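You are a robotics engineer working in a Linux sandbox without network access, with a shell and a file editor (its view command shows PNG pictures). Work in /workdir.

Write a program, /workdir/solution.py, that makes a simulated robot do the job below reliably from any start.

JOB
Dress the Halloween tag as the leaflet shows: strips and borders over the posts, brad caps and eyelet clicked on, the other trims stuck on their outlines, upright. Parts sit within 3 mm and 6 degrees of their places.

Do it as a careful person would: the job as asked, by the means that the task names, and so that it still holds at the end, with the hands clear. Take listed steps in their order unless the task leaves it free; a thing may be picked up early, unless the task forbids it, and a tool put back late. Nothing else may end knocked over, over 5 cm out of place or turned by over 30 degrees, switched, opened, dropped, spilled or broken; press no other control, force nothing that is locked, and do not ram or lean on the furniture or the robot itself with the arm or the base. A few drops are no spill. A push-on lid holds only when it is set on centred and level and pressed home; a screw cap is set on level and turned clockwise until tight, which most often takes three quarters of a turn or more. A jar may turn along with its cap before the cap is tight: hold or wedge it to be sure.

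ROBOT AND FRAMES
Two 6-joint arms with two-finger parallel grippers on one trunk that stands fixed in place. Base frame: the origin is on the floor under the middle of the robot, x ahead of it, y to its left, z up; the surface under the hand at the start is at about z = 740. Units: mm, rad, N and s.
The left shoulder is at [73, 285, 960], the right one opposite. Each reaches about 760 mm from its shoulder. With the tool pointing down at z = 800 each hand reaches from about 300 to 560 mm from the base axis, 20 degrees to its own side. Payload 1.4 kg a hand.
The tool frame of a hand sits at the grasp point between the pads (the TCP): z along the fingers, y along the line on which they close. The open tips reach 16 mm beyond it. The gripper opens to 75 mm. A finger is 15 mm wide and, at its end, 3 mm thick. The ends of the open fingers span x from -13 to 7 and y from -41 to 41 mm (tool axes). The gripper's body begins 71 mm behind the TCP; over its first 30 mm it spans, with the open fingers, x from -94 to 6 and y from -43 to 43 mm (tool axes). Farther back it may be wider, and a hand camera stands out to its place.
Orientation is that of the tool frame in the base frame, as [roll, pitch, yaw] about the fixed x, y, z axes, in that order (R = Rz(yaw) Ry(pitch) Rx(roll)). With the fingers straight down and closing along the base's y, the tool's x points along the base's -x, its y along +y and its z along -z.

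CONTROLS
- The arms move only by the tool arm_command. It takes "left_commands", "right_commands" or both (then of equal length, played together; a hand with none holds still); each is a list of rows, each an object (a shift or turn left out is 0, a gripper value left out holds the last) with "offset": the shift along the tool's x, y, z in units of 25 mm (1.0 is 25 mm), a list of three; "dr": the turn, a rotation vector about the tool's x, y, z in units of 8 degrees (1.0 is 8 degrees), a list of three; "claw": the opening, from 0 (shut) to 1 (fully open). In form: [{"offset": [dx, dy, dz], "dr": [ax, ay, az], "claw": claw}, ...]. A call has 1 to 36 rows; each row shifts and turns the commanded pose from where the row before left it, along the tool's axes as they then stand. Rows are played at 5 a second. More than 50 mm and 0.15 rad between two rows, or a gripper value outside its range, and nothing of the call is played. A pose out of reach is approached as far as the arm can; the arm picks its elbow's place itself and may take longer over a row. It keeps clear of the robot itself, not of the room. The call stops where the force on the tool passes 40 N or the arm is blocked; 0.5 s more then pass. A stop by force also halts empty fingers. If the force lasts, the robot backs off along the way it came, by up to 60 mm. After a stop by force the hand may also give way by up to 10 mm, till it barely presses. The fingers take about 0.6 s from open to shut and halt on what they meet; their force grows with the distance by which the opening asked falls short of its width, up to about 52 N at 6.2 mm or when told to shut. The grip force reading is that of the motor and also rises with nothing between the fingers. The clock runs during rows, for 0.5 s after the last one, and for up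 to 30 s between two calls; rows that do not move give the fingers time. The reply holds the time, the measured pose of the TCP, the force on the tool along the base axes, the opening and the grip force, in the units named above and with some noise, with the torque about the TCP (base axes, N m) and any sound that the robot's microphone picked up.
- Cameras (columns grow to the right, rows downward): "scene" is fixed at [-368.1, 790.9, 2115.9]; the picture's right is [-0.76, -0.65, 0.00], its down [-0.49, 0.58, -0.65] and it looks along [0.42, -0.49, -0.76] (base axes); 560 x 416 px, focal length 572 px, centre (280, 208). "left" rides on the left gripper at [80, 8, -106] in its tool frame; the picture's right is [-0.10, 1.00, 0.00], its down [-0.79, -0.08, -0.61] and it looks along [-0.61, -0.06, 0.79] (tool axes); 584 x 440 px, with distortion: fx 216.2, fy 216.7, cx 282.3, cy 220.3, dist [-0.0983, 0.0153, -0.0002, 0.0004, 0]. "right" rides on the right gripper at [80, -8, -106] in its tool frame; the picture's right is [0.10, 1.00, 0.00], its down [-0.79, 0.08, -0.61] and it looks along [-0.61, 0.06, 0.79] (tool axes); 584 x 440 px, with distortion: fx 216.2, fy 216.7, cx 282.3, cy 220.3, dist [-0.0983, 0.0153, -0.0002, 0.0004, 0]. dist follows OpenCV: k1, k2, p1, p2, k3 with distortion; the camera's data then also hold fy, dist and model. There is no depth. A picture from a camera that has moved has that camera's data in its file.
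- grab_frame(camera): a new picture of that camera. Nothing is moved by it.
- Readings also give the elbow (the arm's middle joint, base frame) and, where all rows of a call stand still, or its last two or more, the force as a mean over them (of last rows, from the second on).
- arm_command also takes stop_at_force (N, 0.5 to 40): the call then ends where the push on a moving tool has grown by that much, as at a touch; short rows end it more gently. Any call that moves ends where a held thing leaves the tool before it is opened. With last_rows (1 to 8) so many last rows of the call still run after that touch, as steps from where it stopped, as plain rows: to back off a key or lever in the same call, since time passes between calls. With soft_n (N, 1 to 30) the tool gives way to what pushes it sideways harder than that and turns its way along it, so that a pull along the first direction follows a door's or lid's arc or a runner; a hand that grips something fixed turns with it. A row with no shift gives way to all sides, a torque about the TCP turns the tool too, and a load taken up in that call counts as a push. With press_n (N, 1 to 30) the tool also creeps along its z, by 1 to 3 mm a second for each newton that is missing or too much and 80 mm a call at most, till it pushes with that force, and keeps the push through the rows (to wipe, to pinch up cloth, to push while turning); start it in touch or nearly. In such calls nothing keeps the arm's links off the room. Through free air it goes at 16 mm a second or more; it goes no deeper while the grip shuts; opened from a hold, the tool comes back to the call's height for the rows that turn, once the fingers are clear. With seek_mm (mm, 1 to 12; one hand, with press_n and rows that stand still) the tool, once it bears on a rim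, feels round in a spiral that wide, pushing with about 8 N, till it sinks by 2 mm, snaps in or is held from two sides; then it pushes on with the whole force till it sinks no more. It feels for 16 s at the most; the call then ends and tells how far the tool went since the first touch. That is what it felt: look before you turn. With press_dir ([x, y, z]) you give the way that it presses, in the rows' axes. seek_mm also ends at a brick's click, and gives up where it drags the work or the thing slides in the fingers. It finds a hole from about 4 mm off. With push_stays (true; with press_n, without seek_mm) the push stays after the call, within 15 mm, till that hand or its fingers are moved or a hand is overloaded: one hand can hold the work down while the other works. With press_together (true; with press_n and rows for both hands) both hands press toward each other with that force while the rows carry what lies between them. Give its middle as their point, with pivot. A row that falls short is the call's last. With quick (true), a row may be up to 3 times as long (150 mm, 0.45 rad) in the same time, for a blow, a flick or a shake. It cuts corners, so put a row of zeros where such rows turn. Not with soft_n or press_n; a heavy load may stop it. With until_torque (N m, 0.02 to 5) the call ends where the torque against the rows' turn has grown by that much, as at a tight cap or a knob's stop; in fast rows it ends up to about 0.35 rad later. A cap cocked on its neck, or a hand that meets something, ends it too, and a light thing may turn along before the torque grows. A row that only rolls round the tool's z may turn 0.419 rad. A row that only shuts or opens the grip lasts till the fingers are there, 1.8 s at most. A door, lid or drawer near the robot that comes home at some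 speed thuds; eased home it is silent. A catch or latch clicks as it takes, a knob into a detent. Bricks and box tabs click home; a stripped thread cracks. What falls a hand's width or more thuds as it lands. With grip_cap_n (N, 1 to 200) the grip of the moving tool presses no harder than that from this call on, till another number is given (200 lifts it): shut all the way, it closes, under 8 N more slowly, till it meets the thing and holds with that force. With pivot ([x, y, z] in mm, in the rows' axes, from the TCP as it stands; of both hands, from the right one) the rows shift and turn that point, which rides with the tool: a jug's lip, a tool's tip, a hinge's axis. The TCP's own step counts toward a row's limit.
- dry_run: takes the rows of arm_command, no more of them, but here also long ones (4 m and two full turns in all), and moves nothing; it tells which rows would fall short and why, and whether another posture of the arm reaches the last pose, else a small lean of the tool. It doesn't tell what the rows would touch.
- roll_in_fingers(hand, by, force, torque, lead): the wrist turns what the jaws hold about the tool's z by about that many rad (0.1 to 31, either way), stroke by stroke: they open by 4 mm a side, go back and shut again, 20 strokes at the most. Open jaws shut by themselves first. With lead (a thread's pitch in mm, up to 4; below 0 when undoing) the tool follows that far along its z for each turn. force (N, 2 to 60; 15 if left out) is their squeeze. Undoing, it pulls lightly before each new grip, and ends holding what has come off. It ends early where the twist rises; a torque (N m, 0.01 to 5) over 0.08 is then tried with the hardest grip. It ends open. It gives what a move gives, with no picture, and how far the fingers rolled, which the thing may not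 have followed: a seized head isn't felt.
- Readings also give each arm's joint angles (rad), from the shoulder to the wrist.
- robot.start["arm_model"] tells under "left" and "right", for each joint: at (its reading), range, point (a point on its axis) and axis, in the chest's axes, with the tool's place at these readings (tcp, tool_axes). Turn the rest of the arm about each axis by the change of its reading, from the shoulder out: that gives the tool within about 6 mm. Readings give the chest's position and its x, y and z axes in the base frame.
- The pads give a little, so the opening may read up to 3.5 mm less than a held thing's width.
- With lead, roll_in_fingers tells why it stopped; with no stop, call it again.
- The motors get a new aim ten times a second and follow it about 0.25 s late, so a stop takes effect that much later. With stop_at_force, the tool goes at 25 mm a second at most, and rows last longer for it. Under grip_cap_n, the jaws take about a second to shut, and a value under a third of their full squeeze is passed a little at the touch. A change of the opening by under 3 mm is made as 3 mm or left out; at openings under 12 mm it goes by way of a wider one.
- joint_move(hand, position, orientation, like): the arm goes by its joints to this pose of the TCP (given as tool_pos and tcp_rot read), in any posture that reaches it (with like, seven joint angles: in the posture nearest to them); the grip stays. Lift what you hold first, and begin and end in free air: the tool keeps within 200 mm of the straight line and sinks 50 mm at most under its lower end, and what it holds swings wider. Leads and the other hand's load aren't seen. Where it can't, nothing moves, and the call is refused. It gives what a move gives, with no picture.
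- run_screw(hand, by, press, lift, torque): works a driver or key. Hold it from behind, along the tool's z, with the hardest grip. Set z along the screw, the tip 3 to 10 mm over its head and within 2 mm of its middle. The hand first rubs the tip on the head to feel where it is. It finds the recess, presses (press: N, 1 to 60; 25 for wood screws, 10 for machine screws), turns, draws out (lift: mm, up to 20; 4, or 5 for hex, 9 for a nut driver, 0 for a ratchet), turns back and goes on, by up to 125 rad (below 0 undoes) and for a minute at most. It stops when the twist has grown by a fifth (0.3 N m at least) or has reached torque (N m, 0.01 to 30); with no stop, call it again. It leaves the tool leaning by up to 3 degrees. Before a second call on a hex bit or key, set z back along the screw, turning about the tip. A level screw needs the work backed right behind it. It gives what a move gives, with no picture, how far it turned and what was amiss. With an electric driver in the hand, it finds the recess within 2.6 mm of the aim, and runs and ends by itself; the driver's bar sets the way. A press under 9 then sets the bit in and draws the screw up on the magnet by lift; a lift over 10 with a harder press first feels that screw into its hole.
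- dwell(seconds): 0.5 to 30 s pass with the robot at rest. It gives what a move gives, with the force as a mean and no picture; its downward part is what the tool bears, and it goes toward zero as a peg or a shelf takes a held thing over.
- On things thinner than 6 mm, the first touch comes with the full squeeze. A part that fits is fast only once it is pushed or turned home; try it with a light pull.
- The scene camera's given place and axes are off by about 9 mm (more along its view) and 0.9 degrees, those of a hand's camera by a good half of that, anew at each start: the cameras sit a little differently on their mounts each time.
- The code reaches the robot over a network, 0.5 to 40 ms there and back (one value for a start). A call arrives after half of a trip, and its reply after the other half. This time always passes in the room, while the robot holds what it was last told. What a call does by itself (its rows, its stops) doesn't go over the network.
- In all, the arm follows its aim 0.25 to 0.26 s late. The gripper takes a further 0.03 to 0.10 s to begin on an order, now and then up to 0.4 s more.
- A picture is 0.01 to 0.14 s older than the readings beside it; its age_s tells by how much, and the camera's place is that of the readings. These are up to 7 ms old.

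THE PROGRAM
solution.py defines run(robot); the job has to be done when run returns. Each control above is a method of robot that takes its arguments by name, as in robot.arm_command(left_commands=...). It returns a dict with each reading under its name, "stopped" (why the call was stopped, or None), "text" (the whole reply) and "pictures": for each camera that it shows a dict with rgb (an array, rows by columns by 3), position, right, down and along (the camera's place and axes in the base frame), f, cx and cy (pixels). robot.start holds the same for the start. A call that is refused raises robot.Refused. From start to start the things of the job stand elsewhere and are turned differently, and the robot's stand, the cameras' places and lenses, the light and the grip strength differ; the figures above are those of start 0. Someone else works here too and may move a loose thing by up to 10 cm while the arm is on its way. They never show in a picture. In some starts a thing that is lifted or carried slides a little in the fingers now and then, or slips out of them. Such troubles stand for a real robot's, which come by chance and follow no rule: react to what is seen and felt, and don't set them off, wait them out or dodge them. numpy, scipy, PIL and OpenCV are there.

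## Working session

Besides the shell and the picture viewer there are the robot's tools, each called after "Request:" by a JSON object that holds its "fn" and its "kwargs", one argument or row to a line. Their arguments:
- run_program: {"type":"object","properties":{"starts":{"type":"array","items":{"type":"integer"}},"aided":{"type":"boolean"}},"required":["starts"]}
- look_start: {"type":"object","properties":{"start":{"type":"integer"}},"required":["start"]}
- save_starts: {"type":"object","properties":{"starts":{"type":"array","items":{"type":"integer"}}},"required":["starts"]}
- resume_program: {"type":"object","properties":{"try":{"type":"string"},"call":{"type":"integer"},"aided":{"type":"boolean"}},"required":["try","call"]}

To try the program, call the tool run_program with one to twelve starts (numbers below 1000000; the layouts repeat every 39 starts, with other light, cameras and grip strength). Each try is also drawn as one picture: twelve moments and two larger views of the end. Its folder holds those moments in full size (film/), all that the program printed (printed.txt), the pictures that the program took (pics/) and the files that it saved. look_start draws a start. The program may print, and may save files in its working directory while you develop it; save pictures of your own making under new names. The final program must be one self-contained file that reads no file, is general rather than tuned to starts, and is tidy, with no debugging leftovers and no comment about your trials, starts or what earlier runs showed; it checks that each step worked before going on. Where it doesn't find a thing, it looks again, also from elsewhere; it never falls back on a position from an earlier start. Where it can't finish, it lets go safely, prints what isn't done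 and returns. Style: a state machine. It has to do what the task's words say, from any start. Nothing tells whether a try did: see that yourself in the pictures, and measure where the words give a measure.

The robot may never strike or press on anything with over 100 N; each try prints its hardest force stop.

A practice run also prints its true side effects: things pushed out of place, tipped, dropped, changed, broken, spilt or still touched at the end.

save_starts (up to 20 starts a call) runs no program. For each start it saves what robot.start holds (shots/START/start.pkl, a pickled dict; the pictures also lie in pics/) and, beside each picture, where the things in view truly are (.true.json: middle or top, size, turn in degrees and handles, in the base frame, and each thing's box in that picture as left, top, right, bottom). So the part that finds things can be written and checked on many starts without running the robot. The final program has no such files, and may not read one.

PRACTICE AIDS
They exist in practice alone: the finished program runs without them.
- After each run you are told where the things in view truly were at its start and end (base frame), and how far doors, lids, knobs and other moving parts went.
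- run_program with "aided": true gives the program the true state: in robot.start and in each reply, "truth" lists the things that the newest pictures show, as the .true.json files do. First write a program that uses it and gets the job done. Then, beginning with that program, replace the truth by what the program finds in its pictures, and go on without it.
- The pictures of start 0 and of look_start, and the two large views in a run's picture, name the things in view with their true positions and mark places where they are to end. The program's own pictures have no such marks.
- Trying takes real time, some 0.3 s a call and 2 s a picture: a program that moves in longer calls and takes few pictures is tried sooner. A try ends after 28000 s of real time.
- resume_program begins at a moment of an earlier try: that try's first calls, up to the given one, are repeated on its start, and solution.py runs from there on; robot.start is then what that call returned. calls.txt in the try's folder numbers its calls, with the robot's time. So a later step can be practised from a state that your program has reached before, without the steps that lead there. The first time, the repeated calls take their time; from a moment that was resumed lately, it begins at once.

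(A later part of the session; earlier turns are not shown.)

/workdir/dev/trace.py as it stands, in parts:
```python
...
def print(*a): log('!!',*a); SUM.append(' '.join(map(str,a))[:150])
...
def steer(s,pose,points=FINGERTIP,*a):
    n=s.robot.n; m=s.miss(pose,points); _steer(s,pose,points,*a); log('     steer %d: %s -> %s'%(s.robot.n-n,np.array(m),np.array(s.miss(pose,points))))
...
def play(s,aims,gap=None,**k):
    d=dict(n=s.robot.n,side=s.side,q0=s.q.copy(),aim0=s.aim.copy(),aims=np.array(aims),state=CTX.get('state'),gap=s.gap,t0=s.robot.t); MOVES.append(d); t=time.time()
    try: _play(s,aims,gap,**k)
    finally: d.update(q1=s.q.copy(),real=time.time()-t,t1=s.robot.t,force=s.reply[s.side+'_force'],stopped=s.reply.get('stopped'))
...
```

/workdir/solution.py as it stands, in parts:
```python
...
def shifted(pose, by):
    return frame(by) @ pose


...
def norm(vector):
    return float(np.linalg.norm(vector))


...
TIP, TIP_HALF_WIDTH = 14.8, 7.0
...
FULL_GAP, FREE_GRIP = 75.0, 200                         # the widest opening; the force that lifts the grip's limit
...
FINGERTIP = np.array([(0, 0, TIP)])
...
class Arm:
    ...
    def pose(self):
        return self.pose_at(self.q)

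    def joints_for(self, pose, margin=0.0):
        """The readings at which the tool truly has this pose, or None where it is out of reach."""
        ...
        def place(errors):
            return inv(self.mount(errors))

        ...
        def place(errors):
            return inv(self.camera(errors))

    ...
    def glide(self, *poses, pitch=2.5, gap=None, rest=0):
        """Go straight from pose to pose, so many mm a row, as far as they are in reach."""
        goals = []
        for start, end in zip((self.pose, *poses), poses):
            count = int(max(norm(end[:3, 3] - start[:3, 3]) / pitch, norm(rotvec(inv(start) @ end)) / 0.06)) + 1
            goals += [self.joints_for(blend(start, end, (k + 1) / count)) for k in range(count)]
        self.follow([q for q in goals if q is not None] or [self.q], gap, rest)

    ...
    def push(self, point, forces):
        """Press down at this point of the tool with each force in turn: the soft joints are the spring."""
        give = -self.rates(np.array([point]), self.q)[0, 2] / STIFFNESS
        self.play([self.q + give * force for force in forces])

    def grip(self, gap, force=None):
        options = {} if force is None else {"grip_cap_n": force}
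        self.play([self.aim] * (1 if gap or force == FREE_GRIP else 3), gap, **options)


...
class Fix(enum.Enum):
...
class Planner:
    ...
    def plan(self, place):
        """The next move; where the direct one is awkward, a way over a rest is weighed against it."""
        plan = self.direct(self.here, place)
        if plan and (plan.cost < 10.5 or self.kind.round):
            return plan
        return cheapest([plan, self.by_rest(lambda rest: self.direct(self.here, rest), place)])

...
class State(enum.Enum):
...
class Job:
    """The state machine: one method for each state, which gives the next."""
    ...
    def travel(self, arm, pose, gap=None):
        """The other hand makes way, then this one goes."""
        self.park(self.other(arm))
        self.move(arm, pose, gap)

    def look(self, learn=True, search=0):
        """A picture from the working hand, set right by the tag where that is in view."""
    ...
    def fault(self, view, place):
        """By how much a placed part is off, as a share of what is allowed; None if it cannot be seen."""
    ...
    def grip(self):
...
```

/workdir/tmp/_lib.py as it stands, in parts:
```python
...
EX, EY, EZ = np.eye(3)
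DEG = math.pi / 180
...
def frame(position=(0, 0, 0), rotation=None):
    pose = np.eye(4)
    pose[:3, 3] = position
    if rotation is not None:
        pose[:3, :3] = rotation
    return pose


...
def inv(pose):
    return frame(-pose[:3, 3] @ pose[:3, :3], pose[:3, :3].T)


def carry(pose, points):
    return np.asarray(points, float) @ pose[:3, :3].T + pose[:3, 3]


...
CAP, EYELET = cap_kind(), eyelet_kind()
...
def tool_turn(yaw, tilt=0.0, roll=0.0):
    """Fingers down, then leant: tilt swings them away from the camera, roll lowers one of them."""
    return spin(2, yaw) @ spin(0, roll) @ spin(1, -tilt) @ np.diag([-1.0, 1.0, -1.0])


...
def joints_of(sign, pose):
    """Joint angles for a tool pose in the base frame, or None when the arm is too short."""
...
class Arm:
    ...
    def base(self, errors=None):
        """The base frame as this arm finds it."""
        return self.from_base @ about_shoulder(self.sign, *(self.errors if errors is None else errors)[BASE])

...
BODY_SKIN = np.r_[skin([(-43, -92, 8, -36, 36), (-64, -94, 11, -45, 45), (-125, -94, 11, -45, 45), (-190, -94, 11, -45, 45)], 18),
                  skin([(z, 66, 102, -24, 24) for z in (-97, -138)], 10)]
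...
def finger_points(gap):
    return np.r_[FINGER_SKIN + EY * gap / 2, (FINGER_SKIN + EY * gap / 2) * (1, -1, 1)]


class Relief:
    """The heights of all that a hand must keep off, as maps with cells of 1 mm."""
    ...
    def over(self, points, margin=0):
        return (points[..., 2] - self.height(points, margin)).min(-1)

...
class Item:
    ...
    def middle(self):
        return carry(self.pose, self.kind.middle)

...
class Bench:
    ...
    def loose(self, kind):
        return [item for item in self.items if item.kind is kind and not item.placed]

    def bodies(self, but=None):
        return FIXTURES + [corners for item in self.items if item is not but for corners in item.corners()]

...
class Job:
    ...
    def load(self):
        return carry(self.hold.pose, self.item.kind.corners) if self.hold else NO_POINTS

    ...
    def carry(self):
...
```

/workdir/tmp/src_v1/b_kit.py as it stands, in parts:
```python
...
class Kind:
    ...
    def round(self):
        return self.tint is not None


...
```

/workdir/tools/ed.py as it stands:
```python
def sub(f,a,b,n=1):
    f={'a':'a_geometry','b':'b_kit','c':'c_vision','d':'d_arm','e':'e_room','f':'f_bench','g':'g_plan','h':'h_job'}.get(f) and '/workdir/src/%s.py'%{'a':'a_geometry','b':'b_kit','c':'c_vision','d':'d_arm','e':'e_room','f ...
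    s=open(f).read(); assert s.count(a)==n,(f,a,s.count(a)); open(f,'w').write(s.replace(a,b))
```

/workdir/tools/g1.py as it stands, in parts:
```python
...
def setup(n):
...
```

View /workdir/tmp/a.png

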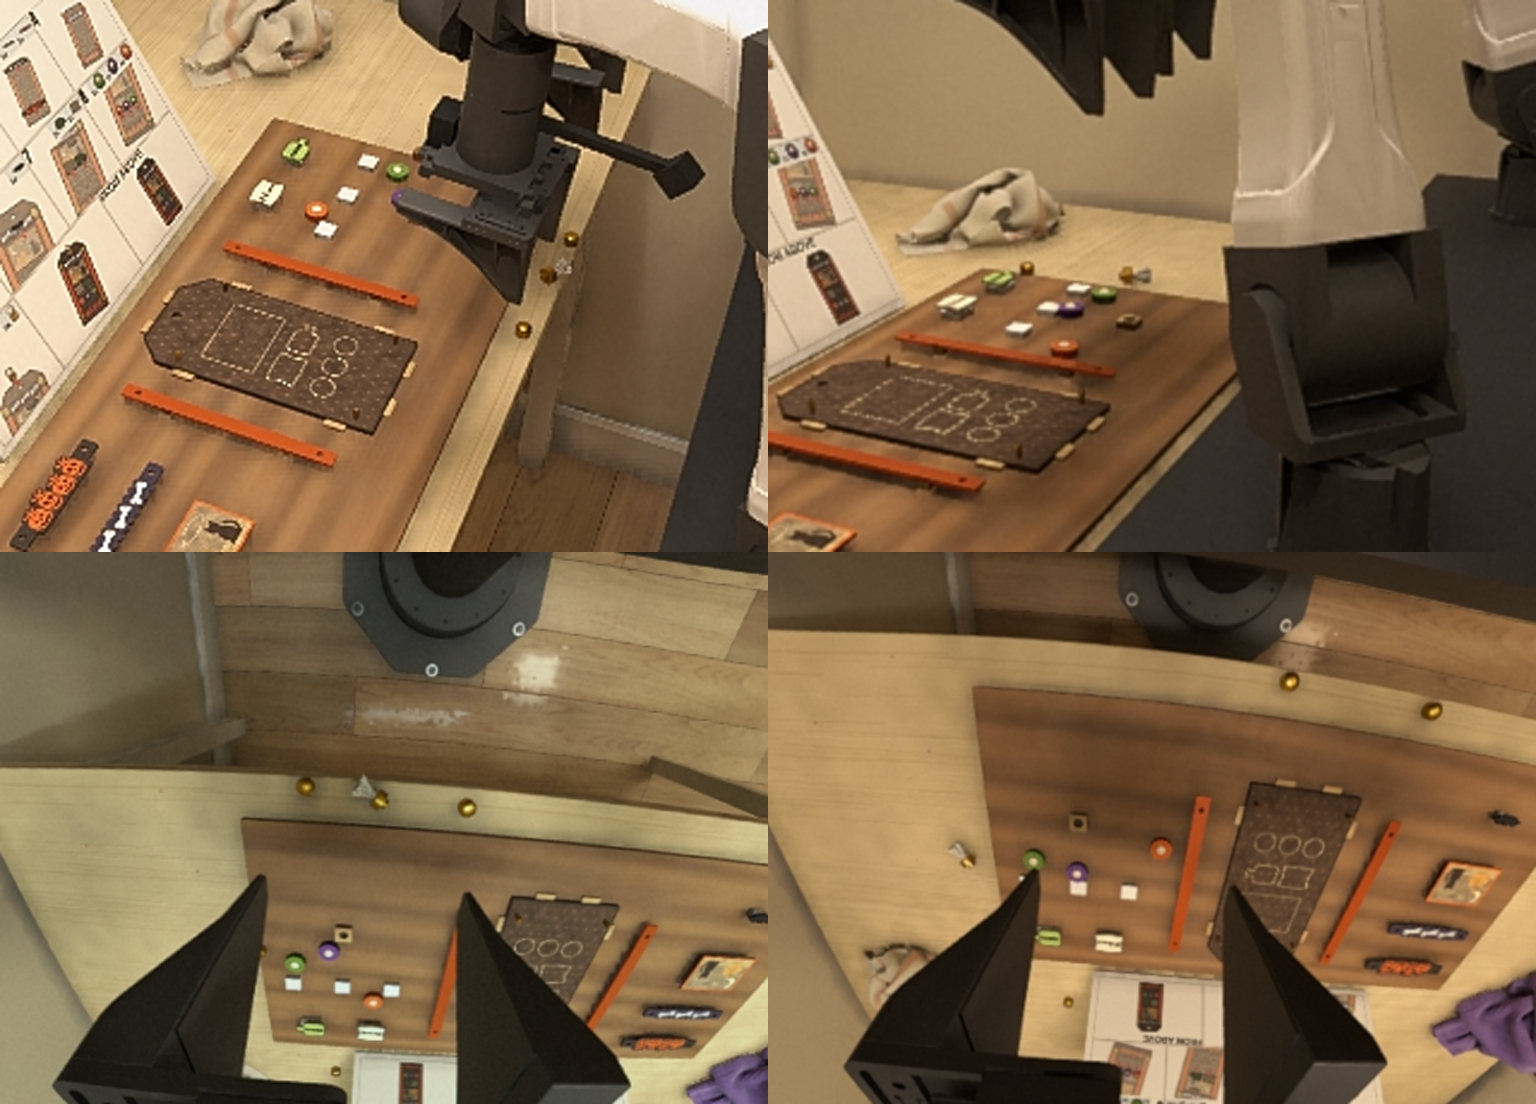

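```bash
cd /workdir; python - <<'E'
import json
for n in (12,23):
    for t in json.load(open(f'/workdir/shots/{n}/pics/000_right.true.json'))['things']:
        if not any(k in t['name'] for k in ('cap','ros','label','strip','border','eyelet','bat','cat')): print(n,t)
E
cd tools; cat > g3.py <<'E'
exec(open('/workdir/tools/g1.py').read().split("if __name__")[0])
for n in (12,23):
    arms,B=setup(n); it=max(B.loose(CAP),key=lambda i:i.middle[0]); R=Relief(B.bodies(but=it),arms[0].base()); arm=arms[0]
    print(n,it.middle)
    for tilt in (34,39,44,48):
      for roll in (0,8,16,24):
        row=[]
        for yaw in (-30,-15,0,15,30):
            turn=tool_turn(yaw*DEG,tilt*DEG,roll*DEG); tool=frame(it.middle+EZ*1-turn@(5,0,13),turn)
            q=joints_of(1,inv(arm.base())@tool)
            row.append('%5s f%5.1f b%5.1f'%('-' if q is None else '%.2f'%q[2],R.over(carry(tool,finger_points(22)),1),R.over(carry(tool,BODY_SKIN),5)-4))
        print(tilt,roll,' | '.join(row))
E
python g3.py
```

```text
12 [ 219. -238.   -7.]
34 0     - f-96.7 b-130.1 |     - f-95.1 b-155.1 |     - f-112.0 b-140.1 |     - f-102.3 b-129.4 |     - f-94.4 b-116.5
34 8     - f-81.0 b-87.7 |     - f-56.3 b-92.7 |     - f  2.5 b-133.9 |     - f-93.6 b-126.5 |     - f-88.0 b-126.9
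34 16     - f-62.4 b-58.0 |     - f  0.6 b-45.1 |     - f  0.6 b-25.8 |     - f  0.6 b-121.2 |     - f  0.6 b-121.4
34 24     - f -1.1 b-40.9 |     - f -1.1 b-15.8 |     - f -1.1 b  4.7 |     - f -1.1 b 15.5 |     - f -1.1 b 22.4
39 0     - f-97.3 b-119.2 |     - f-92.3 b-134.0 |     - f-99.5 b-116.9 |     - f-90.4 b-101.9 |     - f-79.6 b-95.4
39 8     - f-84.5 b-85.6 |     - f-61.1 b-77.1 |     - f  2.4 b-110.7 |     - f  2.4 b-103.4 |     - f-67.8 b-88.4
39 16     - f-69.6 b-57.4 |     - f-29.6 b-46.7 |     - f  0.6 b-19.0 |     - f  0.6 b  4.7 |     - f  0.6 b-93.9
39 24     - f-38.4 b-38.3 |     - f -1.1 b-14.4 |     - f -1.1 b -0.9 |     - f -1.1 b  4.1 |     - f -1.1 b 11.0
44 0     - f-98.7 b-111.8 |     - f-88.3 b-111.6 |     - f-87.4 b-94.5 |     - f-78.5 b-77.3 |     - f-64.2 b-73.0
44 8     - f-84.0 b-76.9 |     - f-58.7 b-75.2 |     - f  2.4 b-88.4 |     - f  2.4 b-78.9 |     - f  2.4 b-70.3
44 16     - f-69.3 b-54.1 |     - f-31.8 b-39.1 |     - f  0.6 b-14.7 |     - f  0.6 b -7.5 |     - f  0.6 b-69.4
44 24     - f-49.7 b-36.0 |     - f -1.1 b-16.7 |     - f -1.1 b-11.9 |     - f -1.1 b -7.5 |     - f -1.1 b -4.0
48 0     - f-97.7 b-103.3 |     - f-79.1 b-94.7 |     - f-75.9 b-75.4 |     - f-63.1 b-58.3 |     - f-48.1 b-56.1
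48 8     - f-83.2 b-68.7 |     - f-60.3 b-63.9 |     - f-13.8 b-67.2 |     - f  2.4 b-58.6 |     - f  2.4 b-51.2
48 16     - f-68.7 b-48.8 |     - f-40.6 b-33.8 |     - f  0.6 b-17.1 |     - f  0.6 b-10.2 |     - f  0.6 b-10.2
48 24     - f-51.5 b-31.5 |     - f -1.2 b-16.9 |     - f -1.2 b-20.7 |     - f -1.2 b-16.9 |     - f -1.2 b-13.4
23 [ 239. -249.   -7.]
34 0     - f-112.9 b-148.5 |  0.48 f  4.4 b-155.8 |  0.65 f  4.4 b-171.3 |  0.65 f-135.2 b-163.7 |  0.50 f-120.2 b-157.2
34 8  0.66 f  2.5 b-112.8 |  0.75 f  2.5 b-93.5 |  0.73 f  2.5 b-100.4 |  0.55 f  2.5 b-161.8 |     - f  2.5 b-152.3
34 16  0.94 f  0.6 b-87.0 |  0.92 f  0.6 b-61.3 |  0.78 f  0.6 b  8.9 |  0.33 f  0.6 b 16.7 |     - f  0.6 b-149.1
34 24  1.13 f -1.1 b-69.4 |  1.03 f -1.1 b  4.0 |  0.81 f -1.1 b  4.0 |     - f -1.1 b 19.0 |     - f -1.1 b 27.0
39 0  0.54 f-110.6 b-136.6 |  0.84 f-82.9 b-142.8 |  0.94 f  4.3 b-159.8 |  0.94 f  4.3 b-142.6 |  0.84 f-100.8 b-119.0
39 8  0.89 f-94.5 b-108.2 |  0.99 f  2.4 b-86.7 |  0.99 f  2.4 b-79.9 |  0.89 f  2.4 b-136.5 |  0.64 f  2.4 b-127.0
39 16  1.10 f  0.6 b-83.6 |  1.10 f  0.6 b-62.1 |  1.02 f  0.6 b -3.1 |  0.82 f  0.6 b  4.7 |     - f  0.6 b 16.9
39 24  1.25 f -1.1 b-70.1 |  1.20 f -1.1 b -4.0 |  1.05 f -1.1 b -7.4 |  0.73 f -1.1 b  4.1 |     - f -1.1 b 15.0
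44 0  0.82 f-112.9 b-134.8 |  1.04 f-81.4 b-130.8 |  1.13 f  4.3 b-137.4 |  1.14 f  4.3 b-118.1 |  1.05 f  4.3 b-98.8
44 8  1.05 f-95.1 b-106.5 |  1.16 f  2.4 b-87.2 |  1.17 f  2.4 b-60.3 |  1.10 f  2.4 b-66.5 |  0.91 f  2.4 b-99.1
44 16  1.21 f  0.6 b-87.7 |  1.25 f  0.6 b-59.0 |  1.20 f  0.6 b-15.3 |  1.05 f  0.6 b -7.5 |  0.74 f  0.6 b  4.7
44 24  1.35 f -1.1 b-71.1 |  1.33 f -1.1 b -7.5 |  1.22 f -1.1 b-19.0 |  0.99 f -1.1 b -7.5 |  0.43 f -1.1 b  3.4
48 0  0.96 f-114.8 b-128.7 |  1.17 f-82.7 b-125.4 |  1.26 f  4.3 b-118.3 |  1.26 f  4.3 b-99.0 |  1.17 f  4.3 b-81.9
48 8  1.15 f-94.3 b-103.4 |  1.26 f  2.4 b-82.0 |  1.29 f  2.4 b-43.4 |  1.23 f  2.4 b-19.3 |  1.06 f  2.4 b -4.3
48 16  1.29 f  0.6 b-83.2 |  1.34 f  0.6 b-57.6 |  1.31 f  0.6 b-25.2 |  1.18 f  0.6 b-20.1 |  0.93 f  0.6 b -5.1
48 24  1.41 f -1.2 b-69.5 |  1.41 f -1.2 b-16.9 |  1.33 f -1.2 b-28.4 |  1.14 f -1.2 b-20.9 |  0.77 f -1.2 b -9.9
```

```bash
cd /workdir; (cd tools; nohup python g1.py "range(39)" > ../tmp/g1_all.txt 2>&1 &) ; awk '/APPROACH bat/{p=1} /APPROACH poison/{p=0} p' runs/040_start399/trace.txt | cut -c1-150 | grep -vE "look #|steer" | tail -42; python - <<'E'
import pickle
M=pickle.load(open('/workdir/runs/040_start399/moves.pkl','rb'))
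print([(m['n']+1,m['state'][:3],round(m['real']/max(m['t1']-m['t0'],.1),1)) for m in M if 225<m['n']<290])
E
```

```text
     fit bat 1.00/1.00/67 moved [ 0.7 -0.   0.7] -> [ 49.4 -11.3  20.7] lean 1.2 yaw -0.1
     hold True [ 7.3  0.1 16.4] anchors [ 61.7 -11.3  20.4  49.5   0.9  20.7] gap 34.3 TRUE-est [-2.5  0.3  0.8] yaw -90 tilt 0
[222 t274 r571 c13] CARRY 
     fit bat 1.00/1.00/67 moved [-0.   0.1 -0.1] -> [49.3 -9.  21.3] lean 0.3 yaw -0.1
     hold True [ 7.4  0.1 16.4] anchors [61.5 -9.  21.2 49.3  3.3 21.2] gap 34.3 TRUE-est [-2.3 -0.   0.2] yaw -90 tilt 1
[225 t278 r576 c13] LAY goal [ 49.5 -10.5   5.1] 0/48/-2 open 46
     fit bat 0.94/0.92/63 moved [ 0. -0.  0.] -> [ 48.9 -10.5   6.4] lean 0.8 yaw -0.0
     hold True [ 7.4  0.1 16.4] anchors [ 61.2 -10.5   6.4  48.9   1.8   6.3] gap 34.3 TRUE-est [-2.9  0.4  0.1] yaw -90 tilt 1
[229 t281 r584 c14] RELEASE 
     fit bat 0.92/0.91/66 moved [-1.2 -1.  -0.1] -> [ 48.3 -11.5   4.9] lean 0.2 yaw -0.0
     fault bat 0.52 TRUE-est [-2.3  1.5 -0.4] yaw -90 tilt 0
[232 t285 r649 c14] PRESS 
     fit bat 0.99/0.98/71 moved [-1.2  1.1 -0.1] -> [ 47.1 -10.4   4.9] lean 0.2 yaw -0.1
     fault bat 0.79 TRUE-est [-1.1  0.4 -0.4] yaw -90 tilt 0
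[239 t294 r721 c14] CHECK 
     fit bat 0.79/0.70/57 moved [-0.6  0.4 -0. ] -> [ 46.5 -10.    4.8] lean 0.2 yaw -0.3
     fault bat 1.02 TRUE-est [-0.5 -0.  -0.3] yaw -90 tilt 0
!! The bat is not right; taking it again.
[242 t297 r725 c14] CHOOSE bra(-209,111,0) eye(-163,8,91) bra(-112,-140,0) ora(-27,-129,0) bra(-202,-194,0) bra(-174,-376,0) pur(-37,-259,0) gre(19,-2
[242 t297 r725 c14] APPROACH bat right at [ 42.5 -10.   23. ] 0/34/0 gap 49 cost 6.1 to GLUE [ 49.5 -10.5   5.1]
     confirm True bat [ 46.8 -10.5   4.9] lean 0 yaw 1 TRUE-est [-0.8  0.5 -0.4] yaw -90 tilt 0
[248 t309 r739 c14] GRIP 
     fit bat 0.88/0.88/63 moved [1.  0.1 0.1] -> [ 47.8 -10.3   4.9] lean 0.0 yaw 1.4
     fit bat 0.93/0.93/67 moved [-0.1 -0.4 -0. ] -> [ 47.7 -10.7   4.9] lean 0.8 yaw 1.4
     fit bat 0.76/0.76/51 moved [ 1.4 -0.1  0.7] -> [ 48.7 -11.2  22.7] lean 0.5 yaw 1.9
     hold True [ 4.9 -0.1 17.6] anchors [ 61.  -10.8  22.6  48.3   1.1  22.6] gap 34.3 TRUE-est [-1.7  1.1  0.8] yaw -89 tilt 0
[261 t323 r763 c15] CARRY 
     fit bat 0.99/0.98/66 moved [-0.1  0.1 -0.2] -> [ 47.6 -11.4  24.8] lean 0.6 yaw 0.3
     hold True [ 5.1 -0.  17.7] anchors [ 59.8 -11.4  24.7  47.5   0.8  24.8] gap 34.3 TRUE-est [-0.6  0.4  2.7] yaw -91 tilt 0
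[264 t327 r769 c15] LAY goal [ 49.5 -10.5   5.1] 0/35/0 open 46
     fit bat 0.94/0.90/63 moved [-0.  -0.1 -0.1] -> [ 50.  -11.1   6.9] lean 0.6 yaw 0.2
     hold True [ 5.1 -0.1 17.7] anchors [ 62.3 -11.1   6.9  50.    1.2   7. ] gap 34.3 TRUE-est [-2.   1.1  0.6] yaw -91 tilt 1
[272 t334 r782 c15] RELEASE 
     fit bat 0.92/0.90/66 moved [-0.7  0.3 -0. ] -> [ 48.8 -10.2   5. ] lean 0.1 yaw -0.8
     fault bat 0.26 TRUE-est [-0.8  0.2 -0.5] yaw -91 tilt 0
[275 t338 r848 c15] PRESS 
     fit bat 0.88/0.86/63 moved [ 0.2 -0.2  0. ] -> [ 48.9 -10.5   5. ] lean 0.2 yaw -0.8
     fault bat 0.19 TRUE-est [-0.9  0.5 -0.5] yaw -91 tilt 0
[282 t348 r936 c15] CHECK 
     fit bat 0.86/0.81/62 moved [-0.2 -0.3 -0. ] -> [ 48.7 -10.7   5. ] lean 0.2 yaw -0.5
     fault bat 0.28 TRUE-est [-0.7  0.7 -0.5] yaw -91 tilt 0
[285 t350 r941 c15] CHOOSE 
[(227, 'lay', 1.6), (228, 'lay', 2.2), (230, 'rel', 15.4), (232, 'rel', 17.4), (234, 'pre', 16.8), (235, 'pre', 16.7), (236, 'pre', 11.1), (237, 'pre', 2.4), (238, 'pre', 1.3), (239, 'pre', 0.8), (241, 'che', 0.8), (244, 'app', 1.1), (246, 'app', 0.9), (250, 'gri', 0.9), (252, 'gri', 1.2), (253, 'gri', 1.1), (254, 'gri', 1.5), (255, 'gri', 1.5), (257, 'gri', 1.6), (258, 'gri', 2.4), (259, 'gri', 1.2), (260, 'gri', 1.1), (263, 'car', 1.2), (265, 'lay', 1.4), (266, 'lay', 1.3), (267, 'lay', 1.5), (268, 'lay', 1.4), (269, 'lay', 1.6), (270, 'lay', 2.3), (272, 'lay', 1.6), (273, 'rel', 15.8), (275, 'rel', 18.3), (277, 'pre', 20.3), (278, 'pre', 21.2), (279, 'pre', 13.6), (280, 'pre', 2.0), (281, 'pre', 1.7), (282, 'pre', 0.8), (284, 'che', 1.0), (287, 'app', 0.7), (289, 'gri', 0.7), (290, 'gri', 0.9)]
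```

```bash
cd /workdir; cat dev/x1.py dev/x2.py dev/x3.py | cut -c1-220; ls *.md notes* 2>/dev/null; for r in 031 032 033 034 035 036 038; do for d in runs/${r}_*; do echo "== $d: $(head -c 600 $d/printed.txt | tr '\n' '|' | cut -c1-420)"; break; done; done
```

```text
LIMIT=700
def speed(j,tag):
    t=time.time(); j.robot.dwell(seconds=0.6); print('%s %.0f'%(tag,(time.time()-t)/0.6))
def touch(j,force):
    arm=j.arm; p=j.place; top=p.pose[2,3]+p.kind.height
    T=frame((*p.pose[:2,3],top+TIP+2),tool_turn(heading_of(arm.pose)))
    arm.glide(shifted(T,EZ*8),pitch=8,gap=6); arm.glide(shifted(T,-EZ*3.5),pitch=2); speed(j,'touching')
    if force: arm.push(np.array([0,0,TIP]),np.array([.5,1,1,.3])*force)
    arm.glide(shifted(T,EZ*20),pitch=8); speed(j,'after touch')
    j.fault(j.look(),p)
def setup(job,start):
    k=start//39
    name=['cat','cat','cat','poison','orange','venom','bat','poison'][k]
    job.places=[p for p in job.places if p.kind.name.startswith(name)]
    if name=='bat': job.places[0].pose=flat(30,0,0)
    _push=Arm.push
    if k==1: Arm.push=lambda s,p,f: None
    if k in(2,7): Arm.push=lambda s,p,f: _push(s,p,np.array(f)*3)
    def check(j):
        j.fault(j.look(),j.place); speed(j,name+' laid'); speed(j,'again'); touch(j,0); touch(j,10); return State.DONE
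    Job.check=check
ORIGIN=np.array([390,-15,753]); D6=np.array([1,1,1,57.3,57.3,57.3])
def grasp(yaw,tilt,gx,gy,tipz,roll=0):
    R=tool_turn(yaw*DEG,tilt*DEG,roll*DEG); return frame(np.array([gx,gy,tipz+tipdrop(R)])-R@(0,0,TIP)*(1,1,0),R)
def pick(arm,kind,pose,G,width,name,force=15):
    print('==',kind.name); z=pose[2,3]
    move(arm,shifted(pose@G,EZ*22),claw=width+14,shake=True,via=50)
    v=look(arm,'over '+name); f=v.fit(kind.shape,pose,spread((4,4,.5),(.5,.5,3)),7); print('  part %.2f'%f.score,untwist(f.pose)*D6); pose=flat(*f.pose[:2,3],z,0 if kind.round else yaw_of(f.pose))
    sink(arm,pose@G,2.5); steer(arm,pose@G,1.2,.6)
    v=look(arm,'at '+name); f=v.fit(kind.shape,pose,spread((2,2,.5),(.5,.5,2)),4)
    before=arm.pose; claw(arm,0,5,grip_cap_n=force)
    held=inv(arm.pose)@f.pose; held[1,3]=inv(G)[1,3]
    move(arm,shifted(arm.pose,EZ*25)); return inhand(arm,kind,held,name,spread((1.5,1.5,.7),2))[0]
def inhand(arm,kind,held,name,cov):
    v=look(arm,'held '+name); f=v.fit(kind.shape,v.pose@inv(arm.mount())@held,cov,5); new=arm.mount()@inv(v.pose)@f.pose
    print('  held %.2f'%f.score,untwist(inv(held)@new)*D6); LOG[-1]['part']=f.pose; return new,f
def bring(arm,kind,held,target,name,above):
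    move(arm,shifted(target,EZ*(above+9))@inv(held),shake=True,via=50); held,f=inhand(arm,kind,held,name,spread(.4,.5))
    pts=carry(held,at_height(kind.outline[::max(1,len(kind.outline)//4)],0)); hover=shifted(target,EZ*above)
    sink(arm,hover@inv(held)); steer(arm,hover@inv(held),.9,1.2,6,pts); look(arm,'hover '+name)
    steer(arm,hover@inv(held),.7,1.2,8,pts); return held
def finish(arm,kind,target,width,name):
    claw(arm,width+7); move(arm,shifted(arm.pose,EZ*35)); v=look(arm,'after '+name); f=v.fit(kind.shape,target,spread((2,2,.5),(1,1,2)),5); print('  final %.2f'%f.score,untwist(inv(target)@f.pose)*D6); truth(arm,name)
def do(arm,kind,home,target,yaw,tilt,grip,tipz,posts,name,z=3,yaw2=0):
    held=pick(arm,kind,flat(*home,z),grasp(yaw,tilt,*grip[:2],tipz),grip[3],name); target=target@flat(0,0,0,yaw2*DEG)
    held=bring(arm,kind,held,target,name,(POST_HEIGHT-target[2,3]+2) if posts else 2.5)
    sink(arm,shifted(target,EZ*(2 if posts else -1))@inv(held),1.0); print('  down',untwist(inv(target)@arm.pose@held)*D6,sound(arm))
    look(arm,'down '+name,learn=False)
    if not posts:
        q=push(arm,[2,4,4]); push(arm,[8,8],q); push(arm,[4,1,1],q)
    finish(arm,kind,target,grip[3],name)
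def cap(arm,home,z,post,yaw,tilt,yaw2,how):
    name='cap'; held=pick(arm,CAP,flat(*home,z),grasp(yaw,tilt,0,0,2.5),16,name,30)
    up=held[:3,2]; target=flat(*post,6,(yaw2-yaw)*DEG); held=bring(arm,CAP,held,target,name,7.5)
    sink(arm,shifted(target,EZ*1)@inv(held),1.0); print('  down',untwist(inv(target)@arm.pose@held)*D6,sound(arm)); look(arm,'down cap',learn=False)
    if how==0:
        q=arm.q.copy()
        for F in (4,8,12,16,20,25,30):
            push(arm,[F,F],q)
        look(arm,'pressed cap',learn=False); push(arm,[15,5,0],q)
    else:
        d=(arm.pose[:3,:3].T@-EZ).tolist()
        arm.note(arm.robot.arm_command(**{arm.side+'_commands':[{}]*3},press_n=25,seek_mm=4,press_dir=d)); print('  seek',untwist(inv(target)@arm.pose@held)*D6,arm.reply['stopped'],sound(arm),arm.reply[arm.side+'_force']
    finish(arm,CAP,target,16,name)
def pull(arm,top=14):
    q=arm.q.copy(); z0=arm.pose[2,3]; T,ax,pt=links(arm.sign,q); Jv=np.cross(ax,carry(T,(0,0,10))-pt); out=[]
    for F in range(2,top+1,2):
        arm.play([q+Jv@(EZ*F)/STIFFNESS]*2); out.append((F,round(arm.pose[2,3]-z0,1),arm.reply[arm.side+'_force'][2],*sound(arm)))
        if arm.pose[2,3]-z0>7: break
    print('  pull',[tuple(map(str,o)) for o in out]); return arm.pose[2,3]-z0>7
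def shove(arm,d,top=12):
    q=arm.q.copy(); p0=arm.pose[:3,3]; T,ax,pt=links(arm.sign,q); Jv=np.cross(ax,carry(T,(0,0,10))-pt); out=[]
    a=arm.pose
    for k in range(1,top):
        arm.play([arm.joints_for(shifted(a,np.array(d)*k*1.5))]*2); out.append('%.1f/%.1f%s'%((arm.pose[:3,3]-p0)@d,np.dot(arm.reply[arm.side+'_force'],d),sound(arm) or ''))
        if (arm.pose[:3,3]-p0)@d>10: break
    print('  shove',out)
LIMIT=600
def where(j,tag):
    v=j.look(); j.fault(v,j.place); t=[t for t in j.robot.truth if 'poison' in t['name']]
    print(tag,(j.item.pose-j.place.pose)[:3,3],t and (np.array(t[0]['centre'])-CTX['org']-j.place.pose[:3,3],t[0]['yaw']))
def tips(j,x,y,z): return frame((x,y,z+TIP),tool_turn(0))
def setup(job,start):
    global STICKING
    k=start//39
    job.places=[p for p in job.places if p.kind.name.startswith('poison')]
    STICKING=[12,0,0,5,0,0,20,8][k]; finger=[0,10,0,0,5,20,0,0][k]
    def check(j):
        arm=j.arm; where(j,'k%d laid'%k)
        j.move(arm,tips(j,-20,20.5,22),0); j.look()
        if finger:
            arm.glide(tips(j,-20,20.5,6),pitch=2); arm.push(FINGERTIP[0],np.array([.4,.8,1,1,1,.5,0])*finger); print('heard',[l for l in arm.reply['text'].splitlines() if 'heard' in l])
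            arm.glide(tips(j,-20,20.5,12),tips(j,-20,20.5,22),pitch=3); where(j,'pressed')
        arm.glide(tips(j,-20,55,22),tips(j,-20,55,3),pitch=3); arm.steer(tips(j,-20,55,3)); out=[]
        for y in (44,40,36,32,26):
            arm.play([arm.joints_for(tips(j,-20,y,3))]*2); out.append('%.0f/%.0f'%(arm.pose[1,3],arm.reply[arm.side+'_force'][1]))
        print(' '.join(out))
        arm.glide(tips(j,-20,50,3),tips(j,-20,50,25),tips(j,-40,20,30),pitch=4,gap=40); where(j,'shoved')
        return State.DONE
    Job.check=check
== runs/031_start0: Setback in carry: the poison label sits badly in the fingers|Setback in carry: the poison label sits badly in the fingers|p, rest)|    ~~~~~~~~~~~^^^^^^^^^^^^^^^^^^^^^^^^^^^^^^^^^^^^^^^^^^^^^^^^^^^^^^^^^^^^|  File "solution.py", line 950, in follow|    self.play([*aims, *[aims[-1]] * rest], gap)|    ~~~~~~~~~^^^^^^^^^^^^^^^^^^^^^^^^^^^^^^^^^^|  File "solution.py", line 930, in play|    self.note(self.robot.arm_comman
== runs/032_start0: cat laid 2|again 1|touching 4 x2|after touch 2|after touch 1|calls 77 sim 101 real 139 cpu 6 tries [1]|
== runs/033_start0: held 2.4 real s per s [420.6, -14.0, 771.3] 53.5 [-0.9, 0.9, 1.4] None []|open 3.2 real s per s [420.4, -14.1, 771.2] 57.5 [-0.7, -0.7, 1.0] None []|open still 1.3 real s per s [420.4, -14.1, 771.2] 57.5 [-0.1, 1.1, -0.4] None []|up 8.8 real s per s [417.4, -9.9, 787.1] 57.5 [0.5, -0.5, -0.5] None []|[([422.0, -14.0, 755.0], -89.0)]|shut 86.1 real s per s [419.8, -12.2, 793.2] 9.0 [1.9, -1.6, -0.2] None []|touch 19.5
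== runs/034_start0: 0.03 1 mean [  4.8  14.1  -2.2  -4.7   8.1   6.0] sd [  0.1   0.1   0.3   0.3   0.1   0.1] sd of change [  0.1   0.0   0.2   0.2   0.0   0.1]|0.1 1 mean [  4.3  12.3  -0.7  -5.8   9.3   5.6] sd [  0.1   1.1   0.8   1.7   0.3   0.1] sd of change [  0.2   1.0   1.0   1.7   0.2   0.2]|0.3 1 mean [  4.4  12.7  -3.1   0.8  10.1   5.9] sd [  0.7   1.0   1.2   1.4   0.9   0.7] sd of change [  0.4   0.9   1.6   1.6   0.2   0
== runs/035_start0: first                  mid [  0.5   0.7  -4.9   1.1  -1.9  -0.5] half [  1.6  14.0   8.9  -5.5   3.2   2.0] mm [ -1.3   0.6  -0.7] mrad [ -2.0  -3.0  -1.3]|every row is in reach|right hand would fall short: row 1 (row 1: joint 4 at its end (1 is at the shoulder); short by 657.0 mm and 0.0 rad; no clear posture reaches the last pose from here)|jm                     mid [  1.2  -3.9   1.5  -2.2   2.2  -0.4] half [  2.
== runs/036_start0: first                  mid [ -0.1  -0.1  -0.9  -0.1  -0.1   0.2] half [  1.9  11.4  10.2  -8.4   4.2   3.3] mm [ -0.4   0.0  -0.2] mrad [ -0.1  -1.1   0.2]|72 rows of 0.1         mid [ -0.0  -3.1  -1.1   0.0   1.1  -2.2] half [  3.1  14.9  -0.6   2.2   7.4   6.8] mm [ -0.9  -0.2  -1.4] mrad [  1.1  -4.2  -2.5]|72 rows of 0.1         mid [ -2.2  -2.7  -0.4   0.2  -1.9  -3.6] half [  4.7  13.4   2.4  -0.1   5.2   4.9] 
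== runs/038_start0: k0 laid [-0.7 -1.5 -0. ] (array([-1. , -1.5,  3. ]), -90.0)|47/2 43/2 40/2 39/3 32/2|shoved [-4.1 -0.  -0.1] (array([ -1. , -23.5,   3. ]), -90.0)|calls 88 sim 108 real 139 cpu 6 tries [1]|
```

```bash
cd /workdir; for d in runs/038_* runs/032_* runs/033_*; do echo "== $d: $(head -c 900 $d/printed.txt | tr '\n' '|' | cut -c1-700)"; done
```

```text
== runs/038_start0: k0 laid [-0.7 -1.5 -0. ] (array([-1. , -1.5,  3. ]), -90.0)|47/2 43/2 40/2 39/3 32/2|shoved [-4.1 -0.  -0.1] (array([ -1. , -23.5,   3. ]), -90.0)|calls 88 sim 108 real 139 cpu 6 tries [1]|
== runs/038_start117: k3 laid [-2.  -0.3 -0. ] (array([-2. , -0.5,  3. ]), -90.0)|47/2 43/1 40/2 36/1 30/2|shoved [-4.2 -0.4 -0.1] (array([ -3. , -26.5,   3. ]), -92.0)|calls 81 sim 99 real 124 cpu 7 tries [1]|
== runs/038_start156: k4 laid [ 0.1 -0.2  0. ] (array([ 0. , -0.5,  3. ]), -90.0)|heard []|pressed [ 0.  -0.1 -0. ] (array([ 0. , -0.5,  3. ]), -90.0)|47/1 44/1 40/2 37/1 31/3|shoved [-4.5 -0.5 -0.1] (array([ -1. , -31.5,   3. ]), -91.0)|calls 89 sim 109 real 144 cpu 7 tries [1]|
== runs/038_start195: k5 laid [-0.3 -0.5  0. ] (array([ 0. , -0.5,  3. ]), -90.0)|heard []|pressed [-0.4 -0.5  0. ] (array([ 0. , -0.5,  3. ]), -90.0)|48/2 45/2 41/2 39/2 30/0|shoved [-3.8 -0.1 -0. ] (array([ -1. , -24.5,   3. ]), -90.0)|calls 90 sim 110 real 140 cpu 6 tries [1]|
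== runs/038_start234: k6 laid [-2.2 -1.5 -0. ] (array([-2. , -1.5,  3. ]), -90.0)|48/2 44/2 41/2 36/1 32/1|shoved [-4.4 -0.4  0. ] (array([ -1. , -25.5,   3. ]), -90.0)|calls 80 sim 99 real 122 cpu 6 tries [1]|
== runs/038_start273: k7 laid [-1.7 -0.7 -0.1] (array([-2. , -0.5,  3. ]), -90.0)|48/1 45/1 42/2 38/2 33/1|shoved [-4.7 -0.6 -0.1] (array([ -2. , -22.5,   3. ]), -90.0)|calls 76 sim 96 real 127 cpu 6 tries [1]|
== runs/038_start39: k1 laid [-0.   1.1 -0. ] (array([0. , 0.5, 3. ]), -90.0)|heard []|pressed [-0.   1.1 -0. ] (array([0. , 0.5, 3. ]), -90.0)|48/2 42/-1 41/2 40/3 33/2|shoved [-3.  -0.6 -0.1] (array([ -1. , -23.5,   3. ]), -90.0)|calls 84 sim 107 real 132 cpu 7 tries [1]|
== runs/038_start78: k2 laid [-1.5 -0.3 -0. ] (array([-1. , -0.5,  3. ]), -89.0)|49/2 45/1 41/1 38/2 32/2|shoved [-3.9  0.1 -0.1] (array([ -3. , -28.5,   3. ]), -93.0)|calls 105 sim 123 real 149 cpu 7 tries [1]|
== runs/032_start0: cat laid 2|again 1|touching 4 x2|after touch 2|after touch 1|calls 77 sim 101 real 139 cpu 6 tries [1]|
== runs/032_start117: Setback in grip: the fingers have not closed on the poison label|poison laid 2|again 1|touching 5|after touch 2|touching 4|after touch 1|calls 107 sim 124 real 173 cpu 7 tries [2]|
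== runs/032_start156: orange laid 1|again 2|touching 4|after touch 2|touching 1|after touch 1|calls 85 sim 101 real 139 cpu 6 tries [1]|
== runs/032_start273: Setback in grip: the fingers have not closed on the poison label|poison laid 1|again 2|touching 1|after touch 2|touching 3|after touch 1|calls 119 sim 137 real 172 cpu 6 tries [2]|
== runs/032_start39: cat laid 2|again 2|touching 4 x2|after touch 1 x2|calls 75 sim 98 real 122 cpu 6 tries [1]|
== runs/032_start78: cat laid 2|again 2|touching 2|after touch 2 x2|touching 4|calls 82 sim 105 real 145 cpu 5 tries [1]|
== runs/033_start0: held 2.4 real s per s [420.6, -14.0, 771.3] 53.5 [-0.9, 0.9, 1.4] None []|open 3.2 real s per s [420.4, -14.1, 771.2] 57.5 [-0.7, -0.7, 1.0] None []|open still 1.3 real s per s [420.4, -14.1, 771.2] 57.5 [-0.1, 1.1, -0.4] None []|up 8.8 real s per s [417.4, -9.9, 787.1] 57.5 [0.5, -0.5, -0.5] None []|[([422.0, -14.0, 755.0], -89.0)]|shut 86.1 real s per s [419.8, -12.2, 793.2] 9.0 [1.9, -1.6, -0.2] None []|touch 19.5 real s per s [422.5, -15.5, 777.9] 9.0 [0.0, -1.0, -0.1] None []|touching 15.7 real s per s [422.4, -15.4, 777.8] 9.0 [-0.7, 0.1, 0.5] None []|up 14.9 real s per s [417.6, -9.9, 784.0] 9.0 [-1.5, 0.9, -0.1] None []|after touch 14.0 real s per s [418.5, -11.3, 787.9] 9.0 [-1.5, 0
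```

```bash
cd /workdir; cat tmp/g1_all.txt | cut -c1-60,61-230 | grep -E "FAIL" ; wc -l tmp/g1_all.txt; cat > tmp/e2.py <<'E'
from ed import sub
sub('h','(0, 1.4), (0, -1.4), (3, 0), (-3, 0))      #','(0, 1.4), (0, -1.4), (-3, 0), (3, 0), (-4.6, 0))    #')
sub('h','''        fault = self.fault(self.look(), place) if self.arm.pose[2, 2] < -0.88 else None
        for turn in (0, 60):
            if fault is None or turn == 0 and fault > 0.7:''','''        fault = self.fault(self.look(), place) if self.arm.pose[2, 2] < -0.88 else None
        for turn in (0, 60):
            if fault is None or turn == 0 and fault > 0.6:''')
sub('h','''        if fault is None or fault > 0.85:
            print(f"The {item.kind.name} is not right''','''        if fault is None or fault > (0.72 if place.fix is Fix.GLUE and place.tries < 6 else 0.85):
            print(f"The {item.kind.name} is not right''')
E
PYTHONPATH=tools python tmp/e2.py; cat > dev/x5.py <<'E'
LIMIT=1500
def where(j,tag):
    v=j.look(); j.fault(v,j.place); t=[t for t in j.robot.truth if j.item.kind.name.split()[0] in t['name'] or j.item.kind.name.split()[-1] in t['name']]
    t=min(t,key=lambda t:norm(np.array(t['centre'])-CTX['org']-j.place.pose[:3,3]),default=None)
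    print(tag,t and (np.array(t['centre'])-CTX['org']-j.place.pose[:3,3],t['yaw']))
def setup(job,start):
    k=start//39; far=start%39!=0
    name,F,secs,wait=[('cat',15,5,0),('poison',28,6,30),('orange',15,5,0),('venom',6,8,0),('cat',28,4,30)][k%5] if not far else ('cat',(12,25)[start%2],4,0)
    if far: job.places=job.places[:9]
    else: job.places=[p for p in job.places if p.kind.name.startswith(name)]
    _check=Job.check
    def check(j):
        r=_check(j); place=j.place; kind=place.kind
        if not kind.name.startswith(name) or place.item is None: return r
        arm=j.plan.arm; where(j,'%s F%d s%d w%d laid'%(name,F,secs,wait))
        x,y=place.pose[:2,3]; a=carry(inv(arm.base()),(x,y,0))[:2]-(60,-300*arm.sign); yaw=math.atan2(a[1],a[0]); tilt=np.clip((norm(a)-480)/3,0,35)*DEG
        turn=tool_turn(yaw,tilt)
        def tips(x,y,z): return frame(np.array([x,y,z])-turn@(5*(tilt>0),0,TIP),turn)
        j.travel(arm,tips(x,y,30),0); arm.grip(0,FREE_GRIP); j.look(); h=kind.height
        arm.glide(tips(x,y,h+4),pitch=3); arm.steer(tips(x,y,h+4),FINGERTIP,2,3); arm.glide(tips(x,y,h-1.5),pitch=2)
        arm.push(FINGERTIP[0],np.r_[.3,.6,np.ones(5*secs),.6,.2,0]*F)
        arm.glide(shifted(arm.pose,EZ*5),tips(x,y,25),pitch=3)
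        if wait: j.robot.dwell(seconds=wait)
        x0=x+kind.outline[:,0].min()-(9 if tilt>0 else 10)
        arm.glide(tips(x0-6,y,25),tips(x0-6,y,2.5),pitch=3); arm.steer(tips(x0-6,y,2.5)); out=[]
        for dx in (0,3,6,9,12):
            arm.play([arm.joints_for(tips(x0+dx,y,2.5))]*2); out.append('%.0f/%.0f'%(carry(arm.pose,(0,0,TIP))[0]-x0,arm.reply[arm.side+'_force'][0]))
        arm.glide(tips(x0-6,y,3),tips(x0-6,y,30),pitch=4,gap=60); where(j,'shoved '+' '.join(out))
        return State.DONE
    Job.check=check
E
cat src/*.py dev/trace.py dev/x5.py > solution.py; python -c "import ast;ast.parse(open('solution.py').read())"
```

```text
12 [540.  85.] t 8/2.6 pump l c13.2 -90/0/13>-90/0/7 | FAIL:brad cap | cat  l c9.4 90/-17/0>90/-17/0 | via(-30,-130,0) pois r c11.7 0/34/0>45/34/0 | via(-30,-130,0) veno r c10.9 0/28/0>45/28/0 | via(-146,-68,92) eyel r c12.0 -26/8
16 tmp/g1_all.txt
```

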